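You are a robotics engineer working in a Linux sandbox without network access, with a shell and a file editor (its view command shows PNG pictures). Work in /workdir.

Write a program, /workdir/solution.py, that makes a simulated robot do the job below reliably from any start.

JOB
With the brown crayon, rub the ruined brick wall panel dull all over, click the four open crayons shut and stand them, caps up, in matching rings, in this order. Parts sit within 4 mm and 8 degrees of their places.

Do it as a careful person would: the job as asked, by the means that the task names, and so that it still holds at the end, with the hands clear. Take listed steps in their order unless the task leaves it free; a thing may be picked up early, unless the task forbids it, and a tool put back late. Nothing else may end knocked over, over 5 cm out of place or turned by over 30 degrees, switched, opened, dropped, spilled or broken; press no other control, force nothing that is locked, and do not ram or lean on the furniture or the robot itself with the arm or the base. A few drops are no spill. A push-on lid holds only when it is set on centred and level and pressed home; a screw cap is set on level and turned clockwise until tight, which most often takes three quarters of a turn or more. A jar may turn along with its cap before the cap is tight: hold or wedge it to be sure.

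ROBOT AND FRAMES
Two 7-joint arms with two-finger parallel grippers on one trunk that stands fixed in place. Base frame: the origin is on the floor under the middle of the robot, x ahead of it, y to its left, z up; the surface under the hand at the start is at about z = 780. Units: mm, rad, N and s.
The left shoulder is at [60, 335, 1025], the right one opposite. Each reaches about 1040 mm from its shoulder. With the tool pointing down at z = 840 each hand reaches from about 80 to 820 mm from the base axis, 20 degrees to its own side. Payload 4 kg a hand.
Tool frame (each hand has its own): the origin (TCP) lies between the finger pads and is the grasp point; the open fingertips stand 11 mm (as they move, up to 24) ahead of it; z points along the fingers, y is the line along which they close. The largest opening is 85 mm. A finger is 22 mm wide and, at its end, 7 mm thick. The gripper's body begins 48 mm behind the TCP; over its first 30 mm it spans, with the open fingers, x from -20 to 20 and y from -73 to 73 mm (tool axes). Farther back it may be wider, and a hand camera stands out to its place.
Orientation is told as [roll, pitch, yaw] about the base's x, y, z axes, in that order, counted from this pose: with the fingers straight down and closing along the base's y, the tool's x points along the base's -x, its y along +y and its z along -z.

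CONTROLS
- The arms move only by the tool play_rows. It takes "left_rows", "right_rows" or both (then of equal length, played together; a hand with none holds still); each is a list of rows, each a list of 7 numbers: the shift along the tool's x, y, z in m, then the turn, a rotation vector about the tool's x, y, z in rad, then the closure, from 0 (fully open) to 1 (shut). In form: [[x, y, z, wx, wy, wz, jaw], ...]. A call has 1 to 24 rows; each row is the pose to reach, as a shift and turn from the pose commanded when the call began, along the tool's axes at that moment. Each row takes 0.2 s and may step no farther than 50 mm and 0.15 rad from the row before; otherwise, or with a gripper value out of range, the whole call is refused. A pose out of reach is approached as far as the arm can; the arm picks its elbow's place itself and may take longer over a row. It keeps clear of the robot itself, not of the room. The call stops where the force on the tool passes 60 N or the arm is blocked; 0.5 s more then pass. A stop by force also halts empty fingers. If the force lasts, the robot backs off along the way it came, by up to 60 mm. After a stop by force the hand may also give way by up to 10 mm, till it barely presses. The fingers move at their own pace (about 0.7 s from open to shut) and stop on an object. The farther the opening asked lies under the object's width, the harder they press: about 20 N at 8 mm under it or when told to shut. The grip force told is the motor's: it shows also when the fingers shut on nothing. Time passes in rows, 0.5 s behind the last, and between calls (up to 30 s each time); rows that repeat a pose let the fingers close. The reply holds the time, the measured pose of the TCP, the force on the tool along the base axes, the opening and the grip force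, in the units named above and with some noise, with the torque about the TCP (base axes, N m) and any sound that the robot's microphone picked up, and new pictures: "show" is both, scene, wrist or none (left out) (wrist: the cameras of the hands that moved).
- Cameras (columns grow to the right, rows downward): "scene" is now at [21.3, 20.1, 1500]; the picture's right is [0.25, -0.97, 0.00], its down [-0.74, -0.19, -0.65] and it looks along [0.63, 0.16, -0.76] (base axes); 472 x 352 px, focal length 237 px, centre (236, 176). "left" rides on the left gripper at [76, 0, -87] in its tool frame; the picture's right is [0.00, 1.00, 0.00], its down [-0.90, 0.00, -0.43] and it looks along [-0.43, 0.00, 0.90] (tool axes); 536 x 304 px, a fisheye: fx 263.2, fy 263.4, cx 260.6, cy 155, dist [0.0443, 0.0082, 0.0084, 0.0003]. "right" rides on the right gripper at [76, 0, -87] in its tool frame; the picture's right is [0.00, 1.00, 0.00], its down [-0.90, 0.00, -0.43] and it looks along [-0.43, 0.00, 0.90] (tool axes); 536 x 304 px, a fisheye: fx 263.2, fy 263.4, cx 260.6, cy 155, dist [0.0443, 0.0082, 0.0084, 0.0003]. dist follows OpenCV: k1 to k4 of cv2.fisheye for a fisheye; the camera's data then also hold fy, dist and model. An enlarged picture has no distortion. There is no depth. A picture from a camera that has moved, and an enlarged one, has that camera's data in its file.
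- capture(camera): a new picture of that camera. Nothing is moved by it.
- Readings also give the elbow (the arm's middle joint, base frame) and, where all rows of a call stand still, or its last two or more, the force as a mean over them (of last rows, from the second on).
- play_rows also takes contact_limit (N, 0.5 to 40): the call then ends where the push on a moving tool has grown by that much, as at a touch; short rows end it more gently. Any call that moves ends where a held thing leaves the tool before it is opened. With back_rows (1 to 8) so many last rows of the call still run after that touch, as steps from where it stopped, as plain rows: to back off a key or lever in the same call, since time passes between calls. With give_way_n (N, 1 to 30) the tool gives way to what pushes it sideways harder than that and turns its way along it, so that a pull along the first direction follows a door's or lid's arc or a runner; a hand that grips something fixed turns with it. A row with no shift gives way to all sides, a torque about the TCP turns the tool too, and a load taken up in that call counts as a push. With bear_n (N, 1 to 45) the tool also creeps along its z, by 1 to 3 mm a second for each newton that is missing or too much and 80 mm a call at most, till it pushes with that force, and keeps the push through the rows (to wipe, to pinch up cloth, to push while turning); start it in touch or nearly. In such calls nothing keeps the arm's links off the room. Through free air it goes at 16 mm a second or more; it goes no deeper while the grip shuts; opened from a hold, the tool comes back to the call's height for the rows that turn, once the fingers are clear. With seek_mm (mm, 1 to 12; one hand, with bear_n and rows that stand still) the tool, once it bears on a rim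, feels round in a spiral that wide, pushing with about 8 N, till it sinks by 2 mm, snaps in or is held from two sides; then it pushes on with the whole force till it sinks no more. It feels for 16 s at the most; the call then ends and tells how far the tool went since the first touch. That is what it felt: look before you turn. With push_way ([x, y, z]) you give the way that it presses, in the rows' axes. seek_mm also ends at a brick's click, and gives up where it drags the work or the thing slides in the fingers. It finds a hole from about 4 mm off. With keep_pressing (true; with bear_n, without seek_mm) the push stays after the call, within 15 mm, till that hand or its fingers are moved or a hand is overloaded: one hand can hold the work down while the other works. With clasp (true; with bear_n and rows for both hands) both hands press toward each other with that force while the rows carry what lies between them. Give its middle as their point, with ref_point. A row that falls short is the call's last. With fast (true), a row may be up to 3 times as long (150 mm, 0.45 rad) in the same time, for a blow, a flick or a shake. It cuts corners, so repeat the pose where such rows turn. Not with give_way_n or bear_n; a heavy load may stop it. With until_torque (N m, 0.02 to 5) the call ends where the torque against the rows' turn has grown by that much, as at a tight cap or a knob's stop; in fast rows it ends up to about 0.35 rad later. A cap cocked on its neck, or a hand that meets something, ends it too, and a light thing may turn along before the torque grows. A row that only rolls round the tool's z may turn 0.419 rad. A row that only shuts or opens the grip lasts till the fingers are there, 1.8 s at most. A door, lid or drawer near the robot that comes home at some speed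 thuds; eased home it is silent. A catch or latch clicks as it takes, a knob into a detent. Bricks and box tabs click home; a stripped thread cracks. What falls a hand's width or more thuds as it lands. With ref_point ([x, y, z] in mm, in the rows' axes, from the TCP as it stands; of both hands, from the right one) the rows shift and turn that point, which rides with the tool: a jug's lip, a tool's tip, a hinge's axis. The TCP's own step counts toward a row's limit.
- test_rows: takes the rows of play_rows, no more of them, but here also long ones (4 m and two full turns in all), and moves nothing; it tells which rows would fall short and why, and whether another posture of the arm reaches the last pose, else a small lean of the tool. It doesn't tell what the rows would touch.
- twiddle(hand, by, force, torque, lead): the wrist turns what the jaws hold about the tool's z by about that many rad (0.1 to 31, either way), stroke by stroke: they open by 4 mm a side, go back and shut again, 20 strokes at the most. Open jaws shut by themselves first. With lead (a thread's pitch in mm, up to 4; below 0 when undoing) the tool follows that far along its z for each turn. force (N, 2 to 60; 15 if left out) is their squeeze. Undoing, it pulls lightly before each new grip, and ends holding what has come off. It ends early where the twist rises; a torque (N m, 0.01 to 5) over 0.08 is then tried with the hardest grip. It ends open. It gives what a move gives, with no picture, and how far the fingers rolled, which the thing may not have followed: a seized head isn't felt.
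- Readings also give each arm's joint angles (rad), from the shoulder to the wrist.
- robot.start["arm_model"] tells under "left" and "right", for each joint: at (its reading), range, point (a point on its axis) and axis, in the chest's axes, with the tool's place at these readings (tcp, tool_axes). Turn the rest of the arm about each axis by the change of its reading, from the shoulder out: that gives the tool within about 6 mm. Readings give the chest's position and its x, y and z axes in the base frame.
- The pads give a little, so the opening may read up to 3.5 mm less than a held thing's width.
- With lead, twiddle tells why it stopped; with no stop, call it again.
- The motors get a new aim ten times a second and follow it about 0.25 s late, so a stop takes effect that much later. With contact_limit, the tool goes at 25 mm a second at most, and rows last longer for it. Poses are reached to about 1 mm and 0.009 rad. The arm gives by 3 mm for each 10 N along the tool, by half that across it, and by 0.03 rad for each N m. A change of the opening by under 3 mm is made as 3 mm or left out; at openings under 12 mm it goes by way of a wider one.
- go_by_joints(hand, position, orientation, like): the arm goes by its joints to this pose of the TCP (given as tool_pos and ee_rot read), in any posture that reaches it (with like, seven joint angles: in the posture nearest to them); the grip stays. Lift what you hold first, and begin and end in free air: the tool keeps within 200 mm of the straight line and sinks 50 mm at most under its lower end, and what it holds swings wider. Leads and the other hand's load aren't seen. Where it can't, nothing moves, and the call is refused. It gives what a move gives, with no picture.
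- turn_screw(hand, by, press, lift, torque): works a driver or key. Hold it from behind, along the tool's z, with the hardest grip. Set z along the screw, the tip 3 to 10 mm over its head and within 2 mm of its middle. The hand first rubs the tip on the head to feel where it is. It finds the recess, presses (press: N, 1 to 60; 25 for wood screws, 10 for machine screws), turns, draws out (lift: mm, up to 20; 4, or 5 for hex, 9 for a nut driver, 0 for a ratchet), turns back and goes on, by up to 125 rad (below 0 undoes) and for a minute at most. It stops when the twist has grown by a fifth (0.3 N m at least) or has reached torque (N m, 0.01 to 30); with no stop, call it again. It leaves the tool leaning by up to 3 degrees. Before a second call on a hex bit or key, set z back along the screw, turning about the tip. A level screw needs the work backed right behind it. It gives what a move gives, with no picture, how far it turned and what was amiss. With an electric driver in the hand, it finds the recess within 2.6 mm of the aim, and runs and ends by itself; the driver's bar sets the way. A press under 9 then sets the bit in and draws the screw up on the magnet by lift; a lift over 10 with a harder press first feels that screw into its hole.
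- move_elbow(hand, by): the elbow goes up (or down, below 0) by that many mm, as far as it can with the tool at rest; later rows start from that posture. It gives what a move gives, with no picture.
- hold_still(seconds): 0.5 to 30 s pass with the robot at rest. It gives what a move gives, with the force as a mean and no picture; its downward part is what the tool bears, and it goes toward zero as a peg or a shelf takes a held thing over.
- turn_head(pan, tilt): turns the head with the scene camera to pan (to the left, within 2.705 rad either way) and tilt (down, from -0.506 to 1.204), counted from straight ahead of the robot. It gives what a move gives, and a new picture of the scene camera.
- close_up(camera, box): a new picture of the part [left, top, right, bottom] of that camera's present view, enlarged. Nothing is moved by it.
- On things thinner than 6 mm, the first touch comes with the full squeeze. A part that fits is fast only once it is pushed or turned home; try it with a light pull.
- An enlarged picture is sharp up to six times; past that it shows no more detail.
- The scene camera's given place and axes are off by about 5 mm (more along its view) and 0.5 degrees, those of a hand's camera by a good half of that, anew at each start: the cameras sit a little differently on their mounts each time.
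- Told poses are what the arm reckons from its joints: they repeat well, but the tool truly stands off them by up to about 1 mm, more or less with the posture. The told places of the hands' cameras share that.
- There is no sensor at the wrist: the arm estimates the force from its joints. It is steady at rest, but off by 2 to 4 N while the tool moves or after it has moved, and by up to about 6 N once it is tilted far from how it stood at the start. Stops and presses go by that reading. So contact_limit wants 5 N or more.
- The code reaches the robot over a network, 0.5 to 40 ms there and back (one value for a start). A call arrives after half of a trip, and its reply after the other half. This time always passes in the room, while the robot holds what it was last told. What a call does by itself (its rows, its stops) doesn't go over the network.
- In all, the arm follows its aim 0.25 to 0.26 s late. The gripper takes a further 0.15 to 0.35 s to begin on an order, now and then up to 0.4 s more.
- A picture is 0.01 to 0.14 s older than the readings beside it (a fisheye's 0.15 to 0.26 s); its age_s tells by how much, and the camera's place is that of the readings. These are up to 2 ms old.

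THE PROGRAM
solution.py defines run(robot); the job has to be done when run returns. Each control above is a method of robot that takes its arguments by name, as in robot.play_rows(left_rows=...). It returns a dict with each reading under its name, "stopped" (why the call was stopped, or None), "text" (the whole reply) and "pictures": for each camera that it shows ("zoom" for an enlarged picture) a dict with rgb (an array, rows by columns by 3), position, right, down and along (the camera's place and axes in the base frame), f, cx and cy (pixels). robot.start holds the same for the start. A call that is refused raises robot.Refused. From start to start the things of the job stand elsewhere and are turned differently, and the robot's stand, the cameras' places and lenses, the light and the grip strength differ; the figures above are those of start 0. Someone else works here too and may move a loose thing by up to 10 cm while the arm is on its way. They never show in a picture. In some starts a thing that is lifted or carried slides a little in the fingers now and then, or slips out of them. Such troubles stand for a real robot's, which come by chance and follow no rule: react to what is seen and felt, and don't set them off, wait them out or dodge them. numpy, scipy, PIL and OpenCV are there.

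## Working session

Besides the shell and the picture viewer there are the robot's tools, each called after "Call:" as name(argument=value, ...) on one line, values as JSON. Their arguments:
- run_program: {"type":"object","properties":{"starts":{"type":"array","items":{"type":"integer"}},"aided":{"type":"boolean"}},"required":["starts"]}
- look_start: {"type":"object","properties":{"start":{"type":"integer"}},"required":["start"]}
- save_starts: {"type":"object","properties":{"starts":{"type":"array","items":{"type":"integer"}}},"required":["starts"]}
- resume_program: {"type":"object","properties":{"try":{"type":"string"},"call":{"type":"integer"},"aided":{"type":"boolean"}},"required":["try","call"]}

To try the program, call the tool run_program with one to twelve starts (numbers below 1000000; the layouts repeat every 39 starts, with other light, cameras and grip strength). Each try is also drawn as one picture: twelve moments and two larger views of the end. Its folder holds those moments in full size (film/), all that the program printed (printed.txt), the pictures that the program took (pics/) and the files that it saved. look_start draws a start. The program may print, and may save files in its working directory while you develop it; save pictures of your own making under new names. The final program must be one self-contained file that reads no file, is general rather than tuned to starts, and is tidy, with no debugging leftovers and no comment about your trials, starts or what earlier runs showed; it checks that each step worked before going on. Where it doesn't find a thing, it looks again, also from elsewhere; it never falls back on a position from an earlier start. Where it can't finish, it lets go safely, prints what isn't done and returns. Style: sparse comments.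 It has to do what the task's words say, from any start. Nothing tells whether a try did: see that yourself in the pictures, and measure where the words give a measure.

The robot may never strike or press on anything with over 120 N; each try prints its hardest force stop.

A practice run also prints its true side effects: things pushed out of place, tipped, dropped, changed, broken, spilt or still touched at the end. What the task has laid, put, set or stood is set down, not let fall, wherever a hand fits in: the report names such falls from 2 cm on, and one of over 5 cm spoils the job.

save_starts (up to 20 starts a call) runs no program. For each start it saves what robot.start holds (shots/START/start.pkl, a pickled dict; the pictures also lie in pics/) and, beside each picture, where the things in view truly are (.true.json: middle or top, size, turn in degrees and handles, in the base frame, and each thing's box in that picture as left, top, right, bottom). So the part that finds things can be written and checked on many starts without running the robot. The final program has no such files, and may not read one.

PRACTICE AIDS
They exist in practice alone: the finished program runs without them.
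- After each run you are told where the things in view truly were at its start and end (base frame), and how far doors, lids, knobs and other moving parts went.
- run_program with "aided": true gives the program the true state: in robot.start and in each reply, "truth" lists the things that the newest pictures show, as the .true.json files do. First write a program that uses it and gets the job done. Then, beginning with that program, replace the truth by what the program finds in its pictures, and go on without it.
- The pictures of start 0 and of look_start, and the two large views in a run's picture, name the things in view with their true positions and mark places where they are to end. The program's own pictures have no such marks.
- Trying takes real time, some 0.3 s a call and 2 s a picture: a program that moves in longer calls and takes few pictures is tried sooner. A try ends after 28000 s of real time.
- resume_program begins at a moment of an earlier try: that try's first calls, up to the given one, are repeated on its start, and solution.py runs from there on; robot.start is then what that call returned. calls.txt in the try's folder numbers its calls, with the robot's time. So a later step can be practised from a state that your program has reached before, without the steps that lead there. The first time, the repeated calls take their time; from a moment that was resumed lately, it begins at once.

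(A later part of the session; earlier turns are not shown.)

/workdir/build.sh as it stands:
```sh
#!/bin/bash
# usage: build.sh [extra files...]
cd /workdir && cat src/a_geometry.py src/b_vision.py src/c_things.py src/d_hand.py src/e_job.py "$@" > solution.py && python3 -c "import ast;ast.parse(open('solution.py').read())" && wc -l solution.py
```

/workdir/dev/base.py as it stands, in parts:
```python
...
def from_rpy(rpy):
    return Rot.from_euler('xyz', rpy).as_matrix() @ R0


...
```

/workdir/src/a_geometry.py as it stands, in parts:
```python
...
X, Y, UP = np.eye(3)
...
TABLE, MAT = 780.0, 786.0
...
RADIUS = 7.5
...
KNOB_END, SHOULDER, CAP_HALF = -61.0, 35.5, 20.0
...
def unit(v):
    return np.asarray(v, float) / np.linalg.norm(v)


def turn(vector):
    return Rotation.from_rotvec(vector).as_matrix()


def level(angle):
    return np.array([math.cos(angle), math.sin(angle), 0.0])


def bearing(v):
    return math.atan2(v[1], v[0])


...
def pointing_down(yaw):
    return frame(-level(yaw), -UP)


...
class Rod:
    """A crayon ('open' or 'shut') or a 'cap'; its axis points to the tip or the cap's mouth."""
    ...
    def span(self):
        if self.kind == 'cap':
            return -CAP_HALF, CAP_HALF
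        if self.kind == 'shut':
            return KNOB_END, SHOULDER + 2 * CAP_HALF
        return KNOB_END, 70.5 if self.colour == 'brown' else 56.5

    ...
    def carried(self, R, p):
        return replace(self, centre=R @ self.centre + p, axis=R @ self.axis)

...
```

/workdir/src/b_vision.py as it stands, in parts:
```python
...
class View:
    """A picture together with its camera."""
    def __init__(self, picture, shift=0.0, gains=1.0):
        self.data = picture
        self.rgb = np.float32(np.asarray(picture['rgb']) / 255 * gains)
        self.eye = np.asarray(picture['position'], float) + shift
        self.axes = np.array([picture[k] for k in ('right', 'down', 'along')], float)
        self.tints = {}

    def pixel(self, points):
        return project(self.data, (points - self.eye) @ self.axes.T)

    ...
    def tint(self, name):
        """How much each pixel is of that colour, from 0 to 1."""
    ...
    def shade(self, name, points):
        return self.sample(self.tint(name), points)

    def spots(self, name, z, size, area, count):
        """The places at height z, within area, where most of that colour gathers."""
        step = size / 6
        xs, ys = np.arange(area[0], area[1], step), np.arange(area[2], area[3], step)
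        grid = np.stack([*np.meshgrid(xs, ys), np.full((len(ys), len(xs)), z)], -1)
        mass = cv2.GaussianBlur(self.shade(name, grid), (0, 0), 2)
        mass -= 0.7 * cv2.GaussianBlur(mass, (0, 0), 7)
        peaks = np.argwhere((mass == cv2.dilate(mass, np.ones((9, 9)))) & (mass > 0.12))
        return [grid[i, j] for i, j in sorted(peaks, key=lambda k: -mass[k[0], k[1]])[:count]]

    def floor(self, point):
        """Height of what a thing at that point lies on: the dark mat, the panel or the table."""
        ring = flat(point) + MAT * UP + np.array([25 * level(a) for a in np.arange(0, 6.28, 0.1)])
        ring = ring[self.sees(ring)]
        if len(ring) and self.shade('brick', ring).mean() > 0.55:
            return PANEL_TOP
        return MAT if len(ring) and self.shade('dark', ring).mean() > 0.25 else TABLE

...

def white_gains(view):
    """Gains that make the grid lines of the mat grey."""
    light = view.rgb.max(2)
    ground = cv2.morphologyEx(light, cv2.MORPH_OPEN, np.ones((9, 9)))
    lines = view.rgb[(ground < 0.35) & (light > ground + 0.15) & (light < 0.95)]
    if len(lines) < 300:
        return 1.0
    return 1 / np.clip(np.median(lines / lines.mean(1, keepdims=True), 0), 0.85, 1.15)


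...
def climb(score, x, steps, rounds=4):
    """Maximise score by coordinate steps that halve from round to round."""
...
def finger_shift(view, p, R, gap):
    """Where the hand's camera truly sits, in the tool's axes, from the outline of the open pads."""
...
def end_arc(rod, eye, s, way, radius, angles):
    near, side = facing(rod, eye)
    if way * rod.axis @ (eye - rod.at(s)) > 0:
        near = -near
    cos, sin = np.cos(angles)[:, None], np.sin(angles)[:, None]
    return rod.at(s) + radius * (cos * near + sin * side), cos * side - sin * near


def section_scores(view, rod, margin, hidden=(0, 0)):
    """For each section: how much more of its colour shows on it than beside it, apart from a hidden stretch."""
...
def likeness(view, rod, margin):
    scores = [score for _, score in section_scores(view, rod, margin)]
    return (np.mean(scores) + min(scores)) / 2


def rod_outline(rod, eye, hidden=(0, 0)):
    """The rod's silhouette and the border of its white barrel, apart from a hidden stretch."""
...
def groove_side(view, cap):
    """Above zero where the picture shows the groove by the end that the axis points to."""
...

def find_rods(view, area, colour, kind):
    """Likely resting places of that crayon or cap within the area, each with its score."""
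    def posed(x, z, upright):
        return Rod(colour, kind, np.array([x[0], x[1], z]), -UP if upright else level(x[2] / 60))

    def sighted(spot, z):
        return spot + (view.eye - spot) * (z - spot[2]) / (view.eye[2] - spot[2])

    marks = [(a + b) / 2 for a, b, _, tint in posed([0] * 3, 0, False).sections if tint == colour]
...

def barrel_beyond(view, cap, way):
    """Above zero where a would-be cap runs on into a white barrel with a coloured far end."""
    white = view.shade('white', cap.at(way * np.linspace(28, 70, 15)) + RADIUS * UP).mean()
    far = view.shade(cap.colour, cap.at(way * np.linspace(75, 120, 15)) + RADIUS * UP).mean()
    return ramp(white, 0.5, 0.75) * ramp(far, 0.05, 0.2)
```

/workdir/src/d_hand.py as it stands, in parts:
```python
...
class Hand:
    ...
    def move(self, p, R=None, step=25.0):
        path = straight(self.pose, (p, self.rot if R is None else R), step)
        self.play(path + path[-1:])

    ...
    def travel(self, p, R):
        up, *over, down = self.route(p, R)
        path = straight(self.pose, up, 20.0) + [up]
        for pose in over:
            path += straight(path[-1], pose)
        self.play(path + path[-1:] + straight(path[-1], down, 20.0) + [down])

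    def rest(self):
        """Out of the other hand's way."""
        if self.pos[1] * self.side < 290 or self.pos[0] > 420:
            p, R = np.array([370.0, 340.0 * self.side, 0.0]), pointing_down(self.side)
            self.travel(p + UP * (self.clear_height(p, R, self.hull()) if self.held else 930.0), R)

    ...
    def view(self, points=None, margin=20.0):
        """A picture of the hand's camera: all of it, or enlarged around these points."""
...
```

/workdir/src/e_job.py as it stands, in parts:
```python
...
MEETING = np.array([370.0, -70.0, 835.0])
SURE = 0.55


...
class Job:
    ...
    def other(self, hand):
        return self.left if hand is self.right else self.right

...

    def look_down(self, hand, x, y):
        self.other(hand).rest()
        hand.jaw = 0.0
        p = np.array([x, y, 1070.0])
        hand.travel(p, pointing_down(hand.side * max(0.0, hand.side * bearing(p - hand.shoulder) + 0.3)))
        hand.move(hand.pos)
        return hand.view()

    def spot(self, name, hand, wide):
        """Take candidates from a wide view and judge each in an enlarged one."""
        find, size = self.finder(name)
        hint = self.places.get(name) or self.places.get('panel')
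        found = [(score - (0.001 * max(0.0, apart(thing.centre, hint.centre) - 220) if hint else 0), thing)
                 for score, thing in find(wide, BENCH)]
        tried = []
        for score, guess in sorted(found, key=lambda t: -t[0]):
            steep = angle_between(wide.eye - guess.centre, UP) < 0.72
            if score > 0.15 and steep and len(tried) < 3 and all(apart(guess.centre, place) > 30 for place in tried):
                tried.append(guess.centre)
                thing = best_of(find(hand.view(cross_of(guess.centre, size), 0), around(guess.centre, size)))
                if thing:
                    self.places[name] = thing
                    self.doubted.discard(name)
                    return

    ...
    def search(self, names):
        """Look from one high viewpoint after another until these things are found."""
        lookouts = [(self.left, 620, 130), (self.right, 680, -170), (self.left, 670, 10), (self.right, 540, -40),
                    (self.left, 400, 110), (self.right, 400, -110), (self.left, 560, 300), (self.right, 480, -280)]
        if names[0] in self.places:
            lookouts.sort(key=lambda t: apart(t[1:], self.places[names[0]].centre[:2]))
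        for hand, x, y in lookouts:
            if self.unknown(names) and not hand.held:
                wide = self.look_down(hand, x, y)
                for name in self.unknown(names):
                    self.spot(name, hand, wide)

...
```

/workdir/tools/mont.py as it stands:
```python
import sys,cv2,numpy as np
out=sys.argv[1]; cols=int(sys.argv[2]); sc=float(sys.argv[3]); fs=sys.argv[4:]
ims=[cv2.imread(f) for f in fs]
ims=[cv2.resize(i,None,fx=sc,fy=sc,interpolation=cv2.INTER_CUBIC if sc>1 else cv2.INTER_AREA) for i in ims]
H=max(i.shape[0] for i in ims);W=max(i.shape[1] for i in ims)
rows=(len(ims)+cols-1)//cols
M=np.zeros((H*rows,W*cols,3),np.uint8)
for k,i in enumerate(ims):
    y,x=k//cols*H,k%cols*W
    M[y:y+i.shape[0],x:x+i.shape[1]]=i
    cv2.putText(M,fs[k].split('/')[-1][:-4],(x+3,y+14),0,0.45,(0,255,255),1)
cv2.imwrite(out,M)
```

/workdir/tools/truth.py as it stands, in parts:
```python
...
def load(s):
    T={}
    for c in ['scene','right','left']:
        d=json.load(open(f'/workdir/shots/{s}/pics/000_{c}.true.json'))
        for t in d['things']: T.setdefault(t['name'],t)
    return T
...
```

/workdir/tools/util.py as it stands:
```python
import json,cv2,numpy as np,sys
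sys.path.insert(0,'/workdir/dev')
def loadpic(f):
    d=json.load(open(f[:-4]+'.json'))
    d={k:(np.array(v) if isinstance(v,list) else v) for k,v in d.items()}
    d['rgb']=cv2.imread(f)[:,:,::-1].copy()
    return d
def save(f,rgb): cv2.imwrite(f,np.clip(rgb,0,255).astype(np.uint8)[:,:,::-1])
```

```bash
cd /workdir; cat > tools/ev5.py <<'EOF'
import sys,pickle,time
sys.path[:0]=['/workdir/tools','/workdir/dev']
exec(''.join(open('/workdir/src/'+f).read() for f in ('a_geometry.py','b_vision.py','c_things.py')))
from base import from_rpy
from util import save
np.set_printoptions(precision=2,suppress=True,linewidth=170)
tiles=[]
for s in (0,2,5,17,20,23,33):
    D=pickle.load(open(f'/workdir/runs/015_start{s}/data.pkl','rb'))
    sh={};T={};G={}
    for d in D:
        T.update({t['name']:t for t in d['truth']})
        if d['tag']=='survey': G[d['hand']]=white_gains(View(d['pic']))
    row=[]
    for d in D:
        R=from_rpy(d['rpy']);h=d['hand'];n=d['tag']
        if n=='fingers_zoom':
            sh[h],q=finger_shift(View(d['pic']),d['pos'],R,d['gap'])
        if n in ('brown crayon','yellow crayon cap','yellow crayon','brown crayon cap'):
            v=View(d['pic'],R@sh[h],G[h])
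            c=n.split()[0]
            im=cv2.resize(v.rgb,(220,220),interpolation=cv2.INTER_AREA)
            row.append(im)
            if n!='brown crayon cap' and n!='yellow crayon': row.append(cv2.resize(np.dstack([v.tint(c),v.tint(c),np.maximum(v.tint(c),v.tint('white'))]),(220,220),interpolation=cv2.INTER_AREA))
    tiles.append(np.hstack(row)); print(s,G['right'])
save('/tmp/m.png',np.vstack(tiles)*255)
EOF
python3 tools/ev5.py
```

```text
0 [0.99 1.01 1.  ]
2 [0.92 1.02 1.07]
5 [0.99 1.   1.01]
17 [0.97 1.01 1.03]
20 [0.98 1.01 1.  ]
23 [1.   1.01 1.  ]
33 [0.98 1.   1.02]
```

View /tmp/m.png

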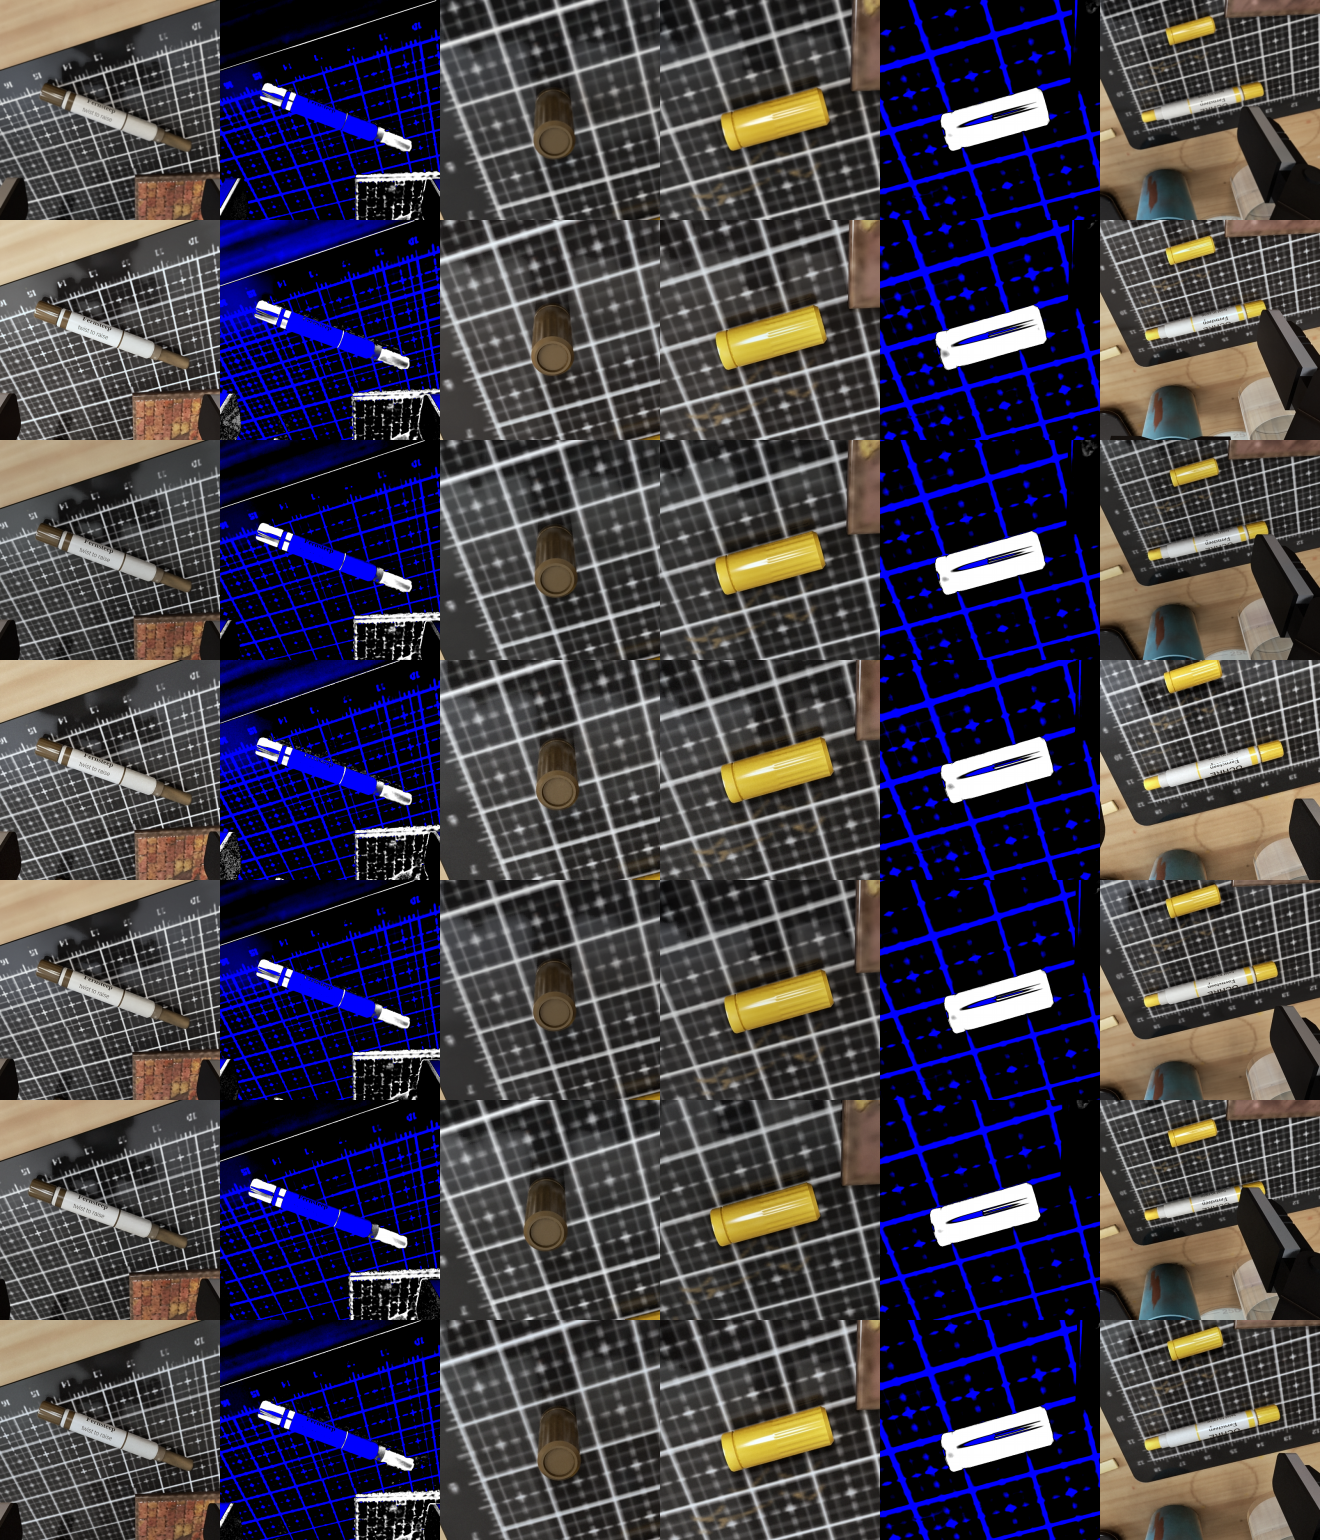

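```bash
cd /workdir; cat > /tmp/e.py <<'EOF'
import sys,pickle,time
sys.path[:0]=['/workdir/tools','/workdir/dev']
exec(''.join(open('/workdir/src/'+f).read() for f in ('a_geometry.py','b_vision.py','c_things.py')))
from base import from_rpy
np.set_printoptions(precision=2,suppress=True,linewidth=170)
for s in (2,5):
    D=pickle.load(open(f'/workdir/runs/015_start{s}/data.pkl','rb'))
    sh={};T={};G={}
    for d in D:
        T.update({t['name']:t for t in d['truth']})
        if d['tag']=='survey': G[d['hand']]=white_gains(View(d['pic']))
    for d in D:
        R=from_rpy(d['rpy']);h=d['hand'];n=d['tag']
        if n=='fingers_zoom':
            sh[h],q=finger_shift(View(d['pic']),d['pos'],R,d['gap'])
        if n in ('brown crayon','yellow crayon cap'):
            v=View(d['pic'],R@sh[h],G[h]); c=np.array(T[n]['centre']);A=(c[0]-90,c[0]+90,c[1]-90,c[1]+90)
            col=n.split()[0]
            print(s,n,c,[ (p-c) for p in v.spots(col, MAT + RADIUS, 15, A, 14)])
            for sc,r in sorted(find_rods(v,A,col,'cap' if 'cap' in n else 'open'),key=lambda t:-t[0])[:4]:
                print('   ',round(sc,2),r.centre-c,r.axis,np.array([x for _,x in section_scores(v,r,1.5)]),[barrel_beyond(v,r,w) for w in (1,-1)])
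EOF
python3 /tmp/e.py
```

```text
2 brown crayon [ 579. -204.  794.] [array([35. , 42.5, -0.5]), array([-35. , -42.5,  -0.5]), array([70. , 17.5, -0.5]), array([75. , 37.5, -0.5])]
    0.36 [-0.19  0.49 -0.5 ] [-0.68 -0.74  0.  ] [0.35 0.69 0.14] [np.float32(0.0), np.float32(0.0)]
    0.36 [-1.81  2.26 -0.5 ] [0.69 0.73 0.  ] [0.37 0.48 0.63] [np.float32(0.0), np.float32(0.0)]
    0.22 [ 4.46  3.86 -0.5 ] [-0.62 -0.79  0.  ] [ 0.29  0.84 -0.12] [np.float32(0.0), np.float32(0.0)]
    0.21 [ 18.87 -16.02  -0.5 ] [-0.91 -0.42  0.  ] [0.21 0.25 0.21] [np.float32(0.0), np.float32(0.0)]
2 yellow crayon cap [ 750. -260.  794.] [array([ 5. , 12.5, -0.5]), array([  5. , -12.5,  -0.5])]
    0.45 [ 3.62 13.01 12.  ] [-0. -0. -1.] [0.46] [np.float32(0.0), np.float32(0.0)]
    0.39 [  2.37 -11.42  12.  ] [-0. -0. -1.] [0.4] [np.float32(0.0), np.float32(0.0)]
    0.31 [ 3.25  6.5  -0.5 ] [ 0.46 -0.89 -0.  ] [0.23] [np.float32(0.0), np.float32(0.0)]
    0.22 [ 5.  -9.  -0.5] [-0.54  0.84  0.  ] [0.18] [np.float32(0.0), np.float32(0.0)]
5 brown crayon [ 579. -154.  794.] [array([37.5, 42.5, -0.5]), array([87.5, 67.5, -0.5]), array([-30. , -40. ,  -0.5]), array([77.5, 42.5, -0.5]), array([72.5, 22.5, -0.5]), array([-60. ,  -5. ,  -0.5]), array([-60. , -55. ,  -0.5])]
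    0.35 [ 3.71  7.36 -0.5 ] [-0.67 -0.74  0.  ] [0.37 0.53 0.34] [np.float32(0.0), np.float32(0.0)]
    0.32 [ 8.81  6.24 -0.5 ] [-0.64 -0.77  0.  ] [ 0.63  0.81 -0.04] [np.float32(0.0), np.float32(0.0)]
    0.15 [ 17.57 -13.25  -0.5 ] [0.88 0.47 0.  ] [0.25 0.26 0.12] [np.float32(0.0), np.float32(0.0)]
    0.14 [70.96 88.21 -0.5 ] [-0.59 -0.81  0.  ] [0.   0.08 0.81] [np.float32(0.0), np.float32(0.0)]
5 yellow crayon cap [ 750. -210.  794.] [array([ 5. , 10. , -0.5]), array([  5. , -12.5,  -0.5])]
    0.45 [ 3.53 12.56 12.  ] [-0. -0. -1.] [0.45] [np.float32(0.0), np.float32(0.0)]
    0.44 [  2.78 -12.57  12.  ] [-0. -0. -1.] [0.45] [np.float32(0.0), np.float32(0.0)]
    0.3 [ 3.   6.  -0.5] [ 0.48 -0.88 -0.  ] [0.22] [np.float32(0.0), np.float32(0.0)]
    0.24 [ 2.75  9.75 -0.5 ] [-0.31 -0.95 -0.  ] [0.16] [np.float32(0.0), np.float32(0.0)]
```

```bash
cd /workdir; python3 - <<'EOF'
import re
p='src/b_vision.py'; s=open(p).read()
old=s[s.index("    def spots(self"):s.index("    def floor(self")]
new='''    def spots(self, name, z, size, area, count):
        """The places at height z, within area, where most of that colour gathers."""
        grid = level_grid(area, z, size / 6)
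        mass = cv2.GaussianBlur(self.shade(name, grid), (0, 0), 2)
        return [grid[k] for k in peaks(mass - 0.7 * cv2.GaussianBlur(mass, (0, 0), 7), count)]

'''
s=s.replace(old,new)
s=s.replace('''def white_gains(view):''','''def level_grid(area, z, step):
    x, y = np.meshgrid(np.arange(area[0], area[1], step), np.arange(area[2], area[3], step))
    return np.stack([x, y, np.full(x.shape, z)], -1)


def peaks(values, count):
    found = map(tuple, np.argwhere((values == cv2.dilate(values, np.ones((7, 7)))) & (values > 0.12)))
    return sorted(found, key=lambda k: -values[k])[:count]


def white_gains(view):''')
old=s[s.index("def find_rods("):s.index("def barrel_beyond")]
new='''def lying_places(view, area, model):
    """Places and headings at which the model's sections best match the picture, as seen from above."""
    grid = level_grid(area, MAT + RADIUS, 2.0)
    shades = {tint: view.shade(tint, grid) for *_, tint in model.sections}
    patch = level_grid((-84, 85, -84, 85), 0.0, 2.0)
    headings = np.radians(np.arange(0, 180, 10) if model.kind == 'cap' else np.arange(0, 360, 4))
    matches = []
    for heading in headings:
        s, t = patch @ level(heading), np.abs(patch @ level(heading + math.pi / 2))
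        scores = []
        for a, b, radius, tint in model.sections:
            outside = np.maximum(np.abs(s - (a + b) / 2) - (b - a) / 2, t - radius)
            on, off = outside < -0.5, (outside > 1.5) & (outside < 6)
            kernel = on / on.sum() - (0.2 if tint == 'white' else 1.5) * off / off.sum()
            scores.append(cv2.filter2D(shades[tint], -1, kernel, borderType=cv2.BORDER_CONSTANT))
        matches.append((np.mean(scores, 0) + np.min(scores, 0)) / 2)
    best, which = np.max(matches, 0), np.argmax(matches, 0)
    return [(grid[k], headings[which[k]]) for k in peaks(best, 7)]


def find_rods(view, area, colour, kind):
    """Likely resting places of that crayon or cap within the area, each with its score."""
    def posed(spot, height, axis):
        z = view.floor(spot) + height
        return Rod(colour, kind, spot + (view.eye - spot) * (z - spot[2]) / (view.eye[2] - spot[2]), axis)

    def nudged(rod, x):
        along = X if rod.upright else rod.axis
        return replace(rod, centre=rod.centre + x[0] * along + x[1] * np.cross(UP, along),
                       axis=turn(x[2] / rod.span[1] * UP) @ rod.axis)

    rods = [posed(spot, RADIUS, level(heading)) for spot, heading in lying_places(view, area, Rod(colour, kind, X, X))]
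    if kind == 'cap':
        rods += [posed(spot, CAP_HALF, -UP) for spot in view.spots(colour, MAT + CAP_HALF, 15, area, 7)]
    found = []
    for rod in rods:
        _, x = climb(lambda x: likeness(view, nudged(rod, x), 3.0), [0] * 3, [3] * 3, 2)
        score, x = climb(lambda x: sum(likeness(view, nudged(rod, x), m) for m in (0.7, 2)) / 2, x, [1] * 3, 3)
        rod = nudged(rod, x)
        if kind == 'cap' and not rod.upright:
            score -= max(barrel_beyond(view, rod, way) for way in (1, -1))
            if groove_side(view, rod) < 0:
                rod.axis = -rod.axis
        found.append((score, rod))
    return found


'''
s=s.replace(old,new)
open(p,'w').write(s)
EOF
python3 tools/ev4.py
```

```text
0 l survey bo 0.55/0.28 | bc 0.69/0.59 | yo 0.24/0.20 | yc 0.71/0.41 | go 0.60/0.26 | gc 0.80/0.48 | ro 0.63/0.21 | rc 0.71/0.43 14.3
0 l     go 0.83/0.16 0.8 0 l     gc 0.95/0.32 0.1 0 l     rc 0.95/0.38 0.2 0 r survey bo 0.56/0.33 | bc 0.74/0.55 | yo 0.37/0.17 | yc 0.45/0.45 | go 0.48/0.25 | gc 0.81/0.41 | ro 0.38/0.22 | rc 0.64/0.37 13.9
0 r     bo 0.72/0.20 0.9 0 r     bc 0.89/0.62 0.1 0 r     yc 0.90/0.44 0.2 0 r     yo 0.87/0.27 0.7 
2 l survey bo 0.40/0.27 | go 0.64/0.21 | gc 0.76/0.60 | ro 0.55/0.20 | rc 0.57/0.65 9.3
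2 l     go 0.74/0.16 0.8 2 l     gc 0.97/0.44 0.1 2 l     rc 0.91/0.40 0.1 2 r survey bo 0.41/0.29 | bc 0.73/0.75 | yc -1.00/0.37 | go 0.64/0.28 | gc 0.70/0.59 | ro 0.50/0.19 | rc 0.59/0.50 10.9
2 r     bo 0.61/0.22 0.8 2 r     bc 0.89/0.60 0.1 2 r     yc 0.87/0.47 0.2 2 r     yo 0.69/0.27 1.0 
5 l survey bo 0.49/0.28 | bc -1.00/0.61 | yc 0.60/0.44 | go 0.55/0.15 | gc 0.71/0.67 | ro 0.57/0.16 | rc 0.54/0.59 10.4
5 l     go 0.84/0.15 0.8 5 l     gc 0.96/0.35 0.1 5 l     rc 0.96/0.37 0.1 5 r survey bo 0.52/0.27 | bc 0.68/0.69 | yo 0.19/0.18 | yc 0.63/0.32 | go 0.60/0.17 | gc 0.71/0.60 | ro 0.45/0.18 | rc 0.48/0.54 13.0
5 r     bo 0.82/0.19 0.9 5 r     bc 0.90/0.62 0.1 5 r     yc 0.91/0.45 0.2 5 r     yo 0.84/0.25 0.8 
8 l survey bo 0.55/0.26 | bc 0.49/0.57 | yo 0.25/0.16 | yc 0.71/0.41 | go 0.61/0.22 | gc 0.80/0.54 | ro 0.63/0.20 | rc 0.63/0.48 14.2
8 l     go 0.84/0.15 0.9 8 l     gc 0.96/0.34 0.2 8 l     rc 0.93/0.45 0.1 
17 l survey bo 0.44/0.37 | go 0.72/0.26 | gc 0.77/0.61 | ro 0.64/0.24 | rc 0.65/0.61 9.4
17 l     go 0.78/0.16 0.8 17 l     gc 0.95/0.46 0.1 17 l     rc 0.94/0.48 0.2 17 r survey bo 0.46/0.29 | bc -1.00/0.40 | yc 0.54/0.42 | go 0.68/0.27 | gc 0.72/0.64 | ro 0.61/0.17 | rc 0.55/0.59 11.5
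17 r     bo 0.80/0.19 0.9 17 r     bc 0.87/0.60 0.2 17 r     yc 0.90/0.45 0.2 17 r     yo 0.79/0.24 0.8 
20 l survey bo 0.45/0.28 | bc 0.53/0.65 | yo 0.15/0.16 | yc 0.69/0.51 | go 0.70/0.17 | gc 0.68/0.64 | ro 0.69/0.21 | rc 0.64/0.63 13.5
20 l     go 0.79/0.16 0.8 20 l     gc 0.97/0.37 0.1 20 l     rc 0.94/0.39 0.1 20 r survey bo 0.62/0.28 | bc 0.70/0.62 | yo 0.38/0.17 | yc 0.65/0.42 | go 0.48/0.27 | gc 0.85/0.49 | ro 0.51/0.17 | rc 0.55/0.41 11.8
20 r     bo 0.85/0.20 0.8 20 r     bc 0.89/0.61 0.5 20 r     yc 0.89/0.46 0.1 20 r     yo 0.88/0.25 0.9 
23 l survey bo 0.42/0.32 | bc -1.00/0.48 | yc 0.72/0.41 | go 0.65/0.21 | gc 0.71/0.61 | ro 0.56/0.16 | rc 0.60/0.56 11.3
23 l     go 0.82/0.15 0.8 23 l     gc 0.96/0.43 0.2 23 l     rc 0.94/0.45 0.1 23 r survey bo 0.59/0.30 | bc 0.72/0.70 | yo 0.45/0.18 | yc 0.71/0.37 | go 0.55/0.24 | gc 0.82/0.51 | ro 0.38/0.19 | rc 0.56/0.49 14.1
23 r     bo 0.85/0.20 0.8 23 r     bc 0.87/0.60 0.4 23 r     yc 0.93/0.45 0.1 23 r     yo 0.51/0.25 0.8 
33 l survey bo 0.45/0.25 | bc 0.66/0.68 | yo 0.15/0.19 | yc 0.65/0.41 | go 0.54/0.17 | gc 0.53/0.68 | ro 0.63/0.22 | rc 0.58/0.61 13.5
33 l     go 0.86/0.17 0.8 33 l     gc 0.93/0.32 0.2 33 l     rc 0.92/0.35 0.1 33 r survey bo 0.57/0.31 | bc 0.73/0.66 | yo 0.32/0.19 | yc 0.57/0.36 | go 0.39/0.26 | gc 0.80/0.53 | ro 0.40/0.23 | rc 0.44/0.46 13.4
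33 r     bo 0.82/0.21 0.7 33 r     bc 0.84/0.63 0.1 33 r     yc 0.90/0.44 0.2 33 r     yo 0.82/0.25 0.8 
```

```bash
cd /workdir; python3 - <<'EOF'
p='src/e_job.py'; s=open(p).read()
old=s[s.index("    def look_down(self"):s.index("    def spot(self")]
new='''    def look_down(self, hand, x, y):
        self.other(hand).rest()
        p = np.array([x, y, 1070.0])
        R = pointing_down(hand.side * max(0.0, hand.side * bearing(p - hand.shoulder) + 0.3))
        hand.jaw = 0.0
        hand.travel(p, R)
        hand.move(hand.pos)
        return hand.view()

'''
s=s.replace(old,new)
old=s[s.index("        lookouts = [("):s.index("        if names[0] in self.places:")]
new='''        lookouts = [(hand, x, y * hand.side) for x, y in LOOKOUTS for hand in self.hands]
'''
s=s.replace(old,new)
s=s.replace("SURE = 0.55\n","LOOKOUTS = ((590, 150), (670, 200), (590, 20), (500, 130), (400, 110), (560, 320), (330, 260))\nSURE = 0.55\n")
open(p,'w').write(s)
EOF
./build.sh dev/log.py
```

```text
1377 solution.py
```

Call:
run_program(starts=[4], aided=true)

```text
start 4: the program ran to its end; ended at 238 s after 135 calls; force stops 0; side effects: none; picture: runs/018_start4/film.png
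truly, at the start (base frame, mm): brown crayon middle [529.0, -204.0, 794.0], turned -128.0 degrees; ruined brick wall panel middle [663.0, -145.0, 790.0], turned -104.0 degrees; crayon stand middle [660.0, 95.0, 810.0], turned -90.0 degrees; red crayon middle [555.0, 65.0, 794.0], turned 0.0 degrees; green crayon middle [500.0, 65.0, 794.0], turned 0.0 degrees; yellow crayon middle [775.0, -270.0, 794.0], turned 0.0 degrees; red crayon cap middle [630.0, -10.0, 794.0], turned 90.0 degrees; brown crayon cap middle [630.0, -290.0, 806.0], turned -90.0 degrees; green crayon cap middle [515.0, -60.0, 794.0], turned 90.0 degrees; yellow crayon cap middle [700.0, -260.0, 794.0], turned 90.0 degrees; brown crayon twist knob middle [497.0, -244.0, 794.0], turned to 1260.0 degrees (shut 0.0, open 1260.0); green crayon twist knob middle [500.0, 117.0, 794.0], turned to 630.0 degrees (shut 0.0, open 1260.0); wet paste panel middle [520.0, -425.0, 782.0], turned -96.0 degrees; green crayon stick middle [500.0, 26.0, 794.0], slid to 14.0 (shut 0.0, open 28.0); red crayon twist knob middle [555.0, 117.0, 794.0], turned to 630.0 degrees (shut 0.0, open 1260.0); red crayon stick middle [555.0, 26.0, 794.0], slid to 14.0 (shut 0.0, open 28.0)
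truly, at the end (base frame, mm): brown crayon middle [377.0, -129.0, 787.0], turned 0.0 degrees; ruined brick wall panel middle [664.0, -146.0, 790.0], turned -104.0 degrees; crayon stand middle [660.0, 95.0, 810.0], turned -90.0 degrees; red crayon middle [555.0, 65.0, 794.0], turned 0.0 degrees; green crayon middle [500.0, 65.0, 794.0], turned 0.0 degrees; yellow crayon middle [775.0, -270.0, 794.0], turned 0.0 degrees; red crayon cap middle [630.0, -10.0, 794.0], turned 90.0 degrees; brown crayon cap middle [630.0, -290.0, 806.0], turned -90.0 degrees; green crayon cap middle [515.0, -60.0, 794.0], turned 90.0 degrees; yellow crayon cap middle [700.0, -260.0, 794.0], turned 90.0 degrees; brown crayon twist knob middle [429.0, -129.0, 787.0], turned to 1260.0 degrees (shut 0.0, open 1260.0); brown crayon stick middle [324.0, -130.0, 787.0], slid to 28.0 (shut 0.0, open 28.0); green crayon stick middle [500.0, 26.0, 794.0], slid to 14.0 (shut 0.0, open 28.0); blank grey board middle [515.0, 380.0, 781.0], turned -93.0 degrees; glass craft mat middle [645.0, -100.0, 783.0], turned -90.0 degrees; glazed brick panel middle [525.0, 230.0, 782.0], turned -85.0 degrees
truly, parts that move: brown crayon twist knob turns from 0 (shut) to 1260 (open) degrees: 1260 at the start, 1260 to 1260 on the way, 1260 at the end; green crayon twist knob turns from 0 (shut) to 1260 (open) degrees: 630 at the start, 630 to 630 on the way, 630 at the end; green crayon stick slides from 0 (shut) to 28 (open) mm: 14 at the start, 14 to 14 on the way, 14 at the end; red crayon twist knob turns from 0 (shut) to 1260 (open) degrees: 630 at the start, 630 to 630 on the way, 630 at the end; red crayon stick slides from 0 (shut) to 28 (open) mm: 14 at the start, 14 to 14 on the way, 14 at the end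; brown crayon stick slides from 0 (shut) to 28 (open) mm: 28 at the start, 28 to 28 on the way, 28 at the end; white crayon twist knob turns from 0 (shut) to 1260 (open) degrees: 630 at the start, 630 to 630 on the way, 630 at the end; black crayon twist knob turns from 0 (shut) to 1260 (open) degrees: 630 at the start, 630 to 630 on the way, 630 at the end
 43s] spot left green cap [516.  -61.2 793.5] -90 err [-1.  -1.3  0.5] tilt 90/90 yaw 90.0
[31 43s] spot left red cap [631.5 -11.  793.5] -90 err [-1.5 -1.   0.5] tilt 90/90 yaw 90.0
[36 76s] spot right panel [ 663.  -144.7  793. ] 75.6 err [-0.   0.3]
[37 76s] spot right brown crayon [ 528.1 -202.7  793.5] 51 err [0.9 1.3 0.5] axerr [-0.1 -0.3  0. ]
[40 76s] spot right yellow crayon NOT FOUND
[41 76s] spot right brown cap [ 629.2 -290.2  806. ] UP err [ 0.7 -0.3  0. ] tilt 0/0 yaw -90.0
[42 76s] spot right yellow cap [ 699.  -259.8  793.5] -91 err [1.  0.2 0.5] tilt 90/90 yaw 90.0
[46 98s] spot left yellow crayon NOT FOUND
[51 111s] spot right yellow crayon [ 774.4 -269.7  793.5] -90 err [0.6 0.3 0.5] axerr [ 0.5 -0.   0. ]
[51 111s] == rub right
[57 122s] look right brown crayon True [ 529.3 -202.6  793.5] 51 err [ 0.6 -0.7  1.3] axerr [-0.1  0.3 -0.1]
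[61 130s]   feel right True short [0. 0. 8.] F [2.2 0.6 0.5] 
[64 133s] took right brown crayon roll 0.0 gap 14.4 35.5 [-18.9  -0.    7. ] [ 7.  -0.   7.1] q [-0.2  0.7 -0.2  2.2 -1.9  0.6  2.9]
[69 144s] look left panel True [ 663.5 -142.3  793. ] 75.6 err [0.5 2.7]
[72 151s]   feel left True short [ 0.4 -0.1  9.8] F [ 0.4 -2.3  1.6] 
[74 153s] stays True [ 665.4 -143.4  793. ] 75.7 err [0.4 2.6]
   held brown crayon n1 sc 0.63 d [6.1 0.4 3.8] da [-10.   -0.1   7.9] err [6.2 0.7 3.1] axerr [-10.5   0.    8.4]
Trouble: the brown crayon does not sit well in the fingers.
[77 158s] == let_go 
[79 160s] == lay right
   held brown crayon n1 sc 0.79 d [ 0.2 -0.4  1.7] da [ 0.9  0.3 -0.5] err [6.7 0.1 3.8] axerr [-9.7  0.4  8. ]
[85 173s]   feel right True short [-0.3  0.6 12.7] F [-0.9  0.9  2.8] 
[89 178s] == rub right
Trouble: the brown crayon is no longer where it was.
[95 183s] == rub right
[99 189s] spot right brown crayon [ 376.6 -128.4  787.5] 180 err [ 0.4  0.6 -0.5] axerr [0.  0.6 0. ]
Trouble: the brown crayon is no longer where it was.
[105 197s] == rub right
[109 203s] spot right brown crayon [ 376.2 -128.1  787.5] -180 err [ 0.8  0.9 -0.5] axerr [0.  0.4 0. ]
Trouble: the brown crayon is no longer where it was.
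[115 210s] == rub right
[119 216s] spot right brown crayon [ 376.5 -128.1  787.5] -180 err [ 0.5  0.9 -0.5] axerr [0.  0.4 0. ]
Trouble: the brown crayon is no longer where it was.
[125 224s] == rub right
[129 230s] spot right brown crayon [ 376.6 -128.6  787.5] -180 err [ 0.4  0.4 -0.5] axerr [-0.   0.4  0. ]
Trouble: the brown crayon is no longer where it was.
[135 237s] END [] set() set()
```

```bash
cd /workdir; ls runs/018_start4/pics | tr '\n' ' ' | sed 's/[0-9a-z_]*\.json //g'; python3 - <<'EOF'
import glob
fs=sorted(glob.glob('/workdir/runs/018_start4/pics/*.png'))
EOF
```

```text
000_left.png 000_right.png 000_scene.png 006_zoom.png 009_left.png 013_zoom.png 017_right.png 023_left.png 024_zoom.png 025_zoom.png 026_zoom.png 027_zoom.png 029_zoom.png 030_zoom.png 031_zoom.png 033_zoom.png 034_zoom.png 036_zoom.png 037_zoom.png 038_zoom.png 039_zoom.png 040_zoom.png 046_right.png 047_zoom.png 048_zoom.png 049_zoom.png 051_zoom.png 052_zoom.png 053_zoom.png 054_zoom.png 060_left.png 066_right.png 067_zoom.png 074_zoom.png 089_zoom.png 095_left.png 098_zoom.png 106_zoom.png 118_zoom.png 119_right.png 122_right.png 123_zoom.png 129_zoom.png 130_right.png 134_right.png 135_zoom.png 140_zoom.png 141_right.png 145_right.png 146_zoom.png 151_zoom.png 152_right.png 156_right.png 157_zoom.png 162_zoom.png 163_right.png 
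```

```bash
cd /workdir; python3 tools/mont.py /tmp/m.png 3 0.9 runs/018_start4/pics/{074_zoom,095_left,098_zoom,106_zoom,118_zoom,119_right}.png
```

```text
(no output)
```

View /tmp/m.png

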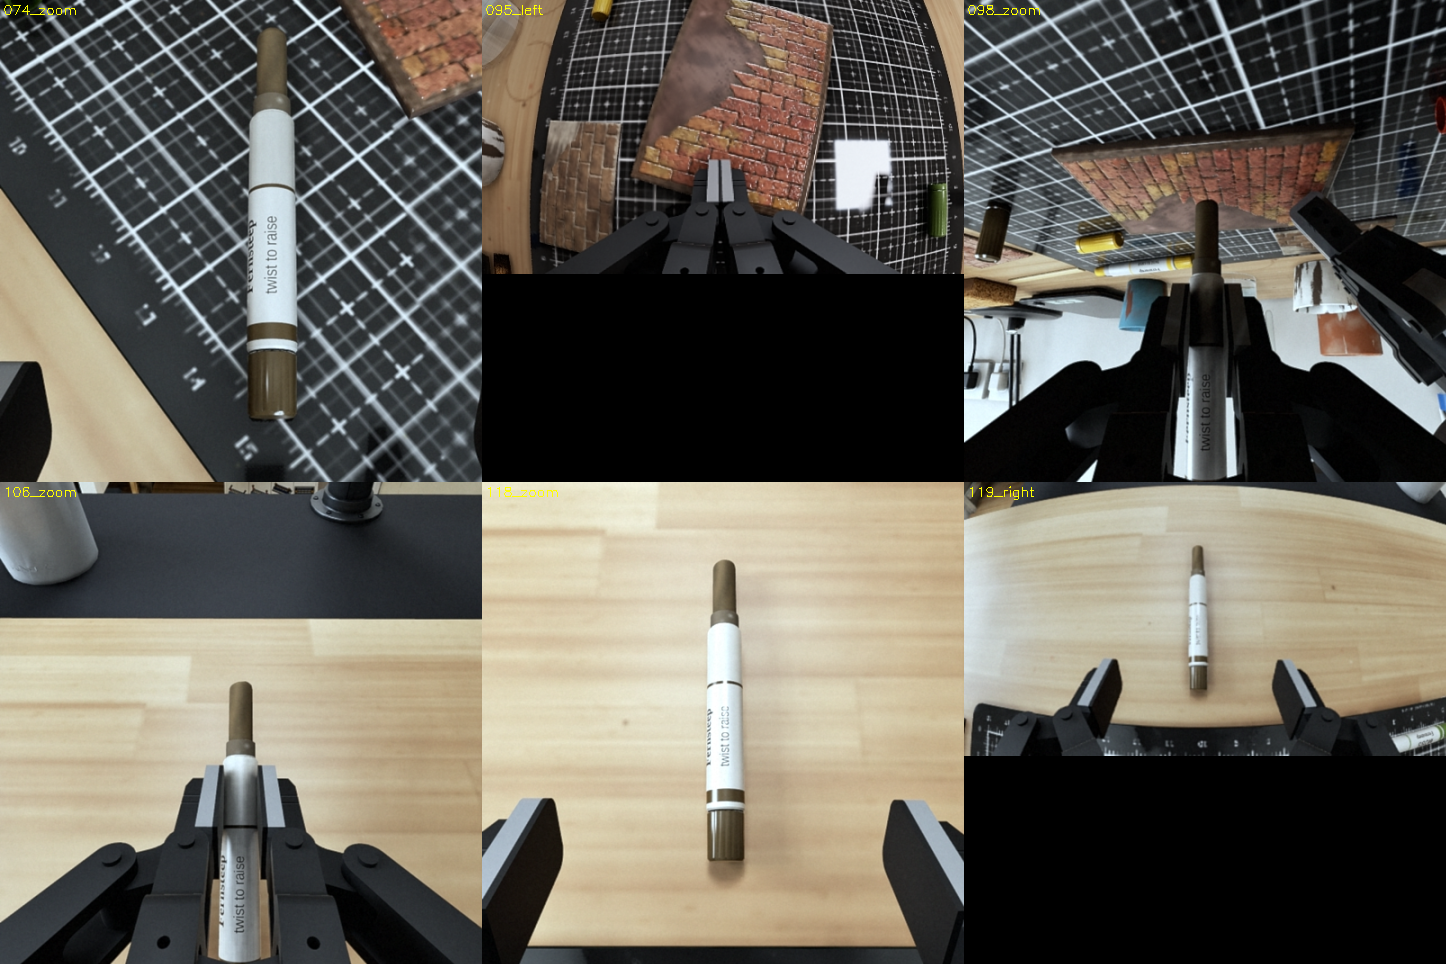

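```bash
cd /workdir; cat > tools/lib.py <<'EOF'
import sys,pickle,time,glob
sys.path[:0]=['/workdir/tools','/workdir/dev']
exec(''.join(open('/workdir/src/'+f).read() for f in ('a_geometry.py','b_vision.py','c_things.py')))
from util import loadpic, save
np.set_printoptions(precision=2,suppress=True,linewidth=170)
def held_logs(run):
    out=[]
    for e in pickle.load(open(f'/workdir/runs/{run}/log.pkl','rb')):
        if e[0]!='held': continue
        _,h,p,R,vs,search,T=e
        views=[]
        for data,eye,gl,gr in vs:
            v=View(data,eye-np.array(data['position']),1.0); views.append(v)
        out.append((Rod(**h),p,R,views,search,T))
    return out
def true_rod(rod,T):
    n=rod.name.replace(' cap',' crayon cap'); t=T.get(n)
    if not t: return None
    k=T.get(rod.colour+' crayon twist knob')
    ax=np.array(k['axis'],float) if k and rod.kind!='cap' else rod.axis
    return replace(rod,centre=np.array(t['centre'],float),axis=unit(ax))
def draw(view,pts,img,col,sc=1):
    for u,v in view.pixel(pts): cv2.circle(img,(int(round((u+.5)*sc-.5)),int(round((v+.5)*sc-.5))),1,col,-1)
EOF
cat > /tmp/e.py <<'EOF'
exec(open('/workdir/tools/lib.py').read())
ims=[]
for held,p,R,views,search,T in held_logs('018_start4'):
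    v=views[0]; tr=true_rod(held.carried(R,p),T); t=tr.carried(R.T,-R.T@p)
    print('prior',held.centre,held.axis,'true',t.centre,t.axis)
    img=cv2.resize((np.clip(v.rgb,0,1)**0.6*255).astype(np.uint8),None,fx=3,fy=3,interpolation=cv2.INTER_CUBIC)
    t.centre[1]=0
    r=t.carried(R,p)
    draw(v,rod_outline(r,v.eye)[0],img,(255,0,0),3)
    for s in (8.5,35.5,42.5): draw(v,end_arc(r,v.eye,s,0,7.5 if s<40 else 6.2,np.linspace(-.6,.6,7))[0],img,(0,255,0),3)
    ims.append(img[600:1500,600:1000])
save('/tmp/m.png',np.hstack(ims))
v=View(loadpic('/workdir/runs/018_start4/pics/118_zoom.png'))
hsv=cv2.cvtColor(v.rgb,cv2.COLOR_RGB2HSV); print(np.percentile(hsv[...,2],97))
for name,(x,y) in dict(stick=(268,120),knob=(270,395),wood=(200,200),shadow=(300,150)).items(): print(name,hsv[y,x-9:x+10:3])
EOF
python3 /tmp/e.py
```

```text
prior [-18.94  -0.     7.01] [ 0.7  -0.    0.71] true [-19.03  -0.28   7.68] [ 0.71 -0.    0.7 ]
prior [-12.81   0.41  10.82] [ 0.53 -0.    0.85] true [-19.28  -0.16   8.75] [ 0.71 -0.    0.7 ]
0.91764706
stick [[39.51  0.29  0.55]
 [40.    0.3   0.55]
 [40.    0.29  0.49]
 [41.25  0.29  0.44]
 [40.65  0.34  0.36]
 [40.    0.36  0.33]
 [39.37  0.41  0.31]]
knob [[41.14  0.38  0.36]
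 [42.35  0.29  0.46]
 [40.59  0.41  0.33]
 [40.    0.37  0.35]
 [38.    0.37  0.31]
 [35.17  0.45  0.25]
 [38.    0.42  0.28]]
wood [[48.89  0.12  0.89]
 [51.11  0.12  0.89]
 [48.89  0.12  0.9 ]
 [48.46  0.11  0.9 ]
 [48.    0.11  0.89]
 [50.77  0.11  0.9 ]
 [48.46  0.11  0.9 ]]
shadow [[40.8   0.12  0.84]
 [43.85  0.12  0.83]
 [42.22  0.13  0.84]
 [43.2   0.12  0.83]
 [43.2   0.12  0.84]
 [45.    0.11  0.83]
 [45.6   0.12  0.84]]
```

View /tmp/m.png

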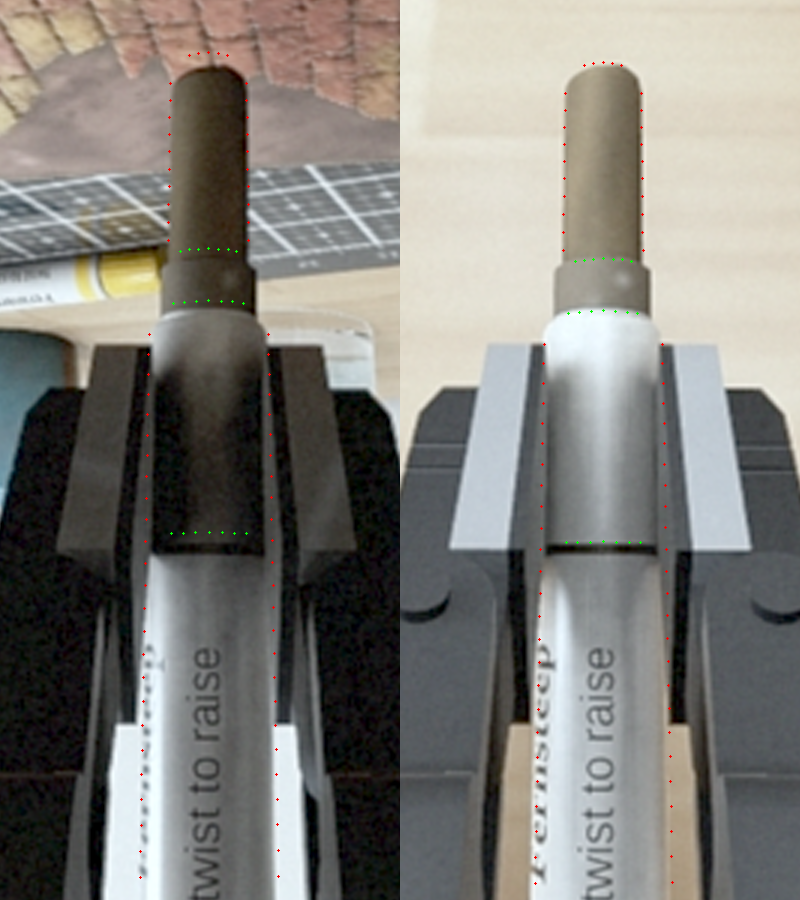

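```bash
cd /workdir; cat > /tmp/e.py <<'EOF'
exec(open('/workdir/tools/lib.py').read())
for held,p,R,views,search,T in held_logs('018_start4')[:1]:
    for n in ('brown crayon','red crayon cap','brown crayon cap','brown crayon twist knob','brown crayon stick','crayon stand'): print(T.get(n))
EOF
python3 /tmp/e.py
```

```text
{'name': 'brown crayon', 'centre': [618.0, -128.0, 891.0], 'size': [14.0, 14.0, 85.0], 'yaw': -23.0, 'tilt': 179, 'foot_top_z': [848.0, 934.0]}
{'name': 'red crayon cap', 'centre': [630.0, -10.0, 794.0], 'size': [15.0, 15.0, 40.0], 'yaw': 90.0, 'tilt': 90, 'foot_top_z': [786.0, 801.0]}
{'name': 'brown crayon cap', 'centre': [630.0, -290.0, 806.0], 'size': [15.0, 15.0, 40.0], 'yaw': -90.0, 'tilt': 0, 'foot_top_z': [786.0, 826.0]}
{'name': 'brown crayon twist knob', 'centre': [619.0, -128.0, 943.0], 'handles': [[619.0, -128.0, 943.0]], 'moves': 'turns', 'axis': [-0.01, 0.0, -1.0], 'pivot': [619.0, -128.0, 952.0], 'now': 1260.0, 'shut_open': [0.0, 1260.0]}
{'name': 'brown crayon stick', 'centre': [618.0, -128.0, 838.0], 'moves': 'slides', 'axis': [-0.01, 0.0, -1.0], 'now': 28.0, 'shut_open': [0.0, 28.0]}
{'name': 'crayon stand', 'centre': [660.0, 95.0, 810.0], 'size': [98.0, 98.0, 48.0], 'yaw': -90.0, 'tilt': 0, 'foot_top_z': [786.0, 834.0]}
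```

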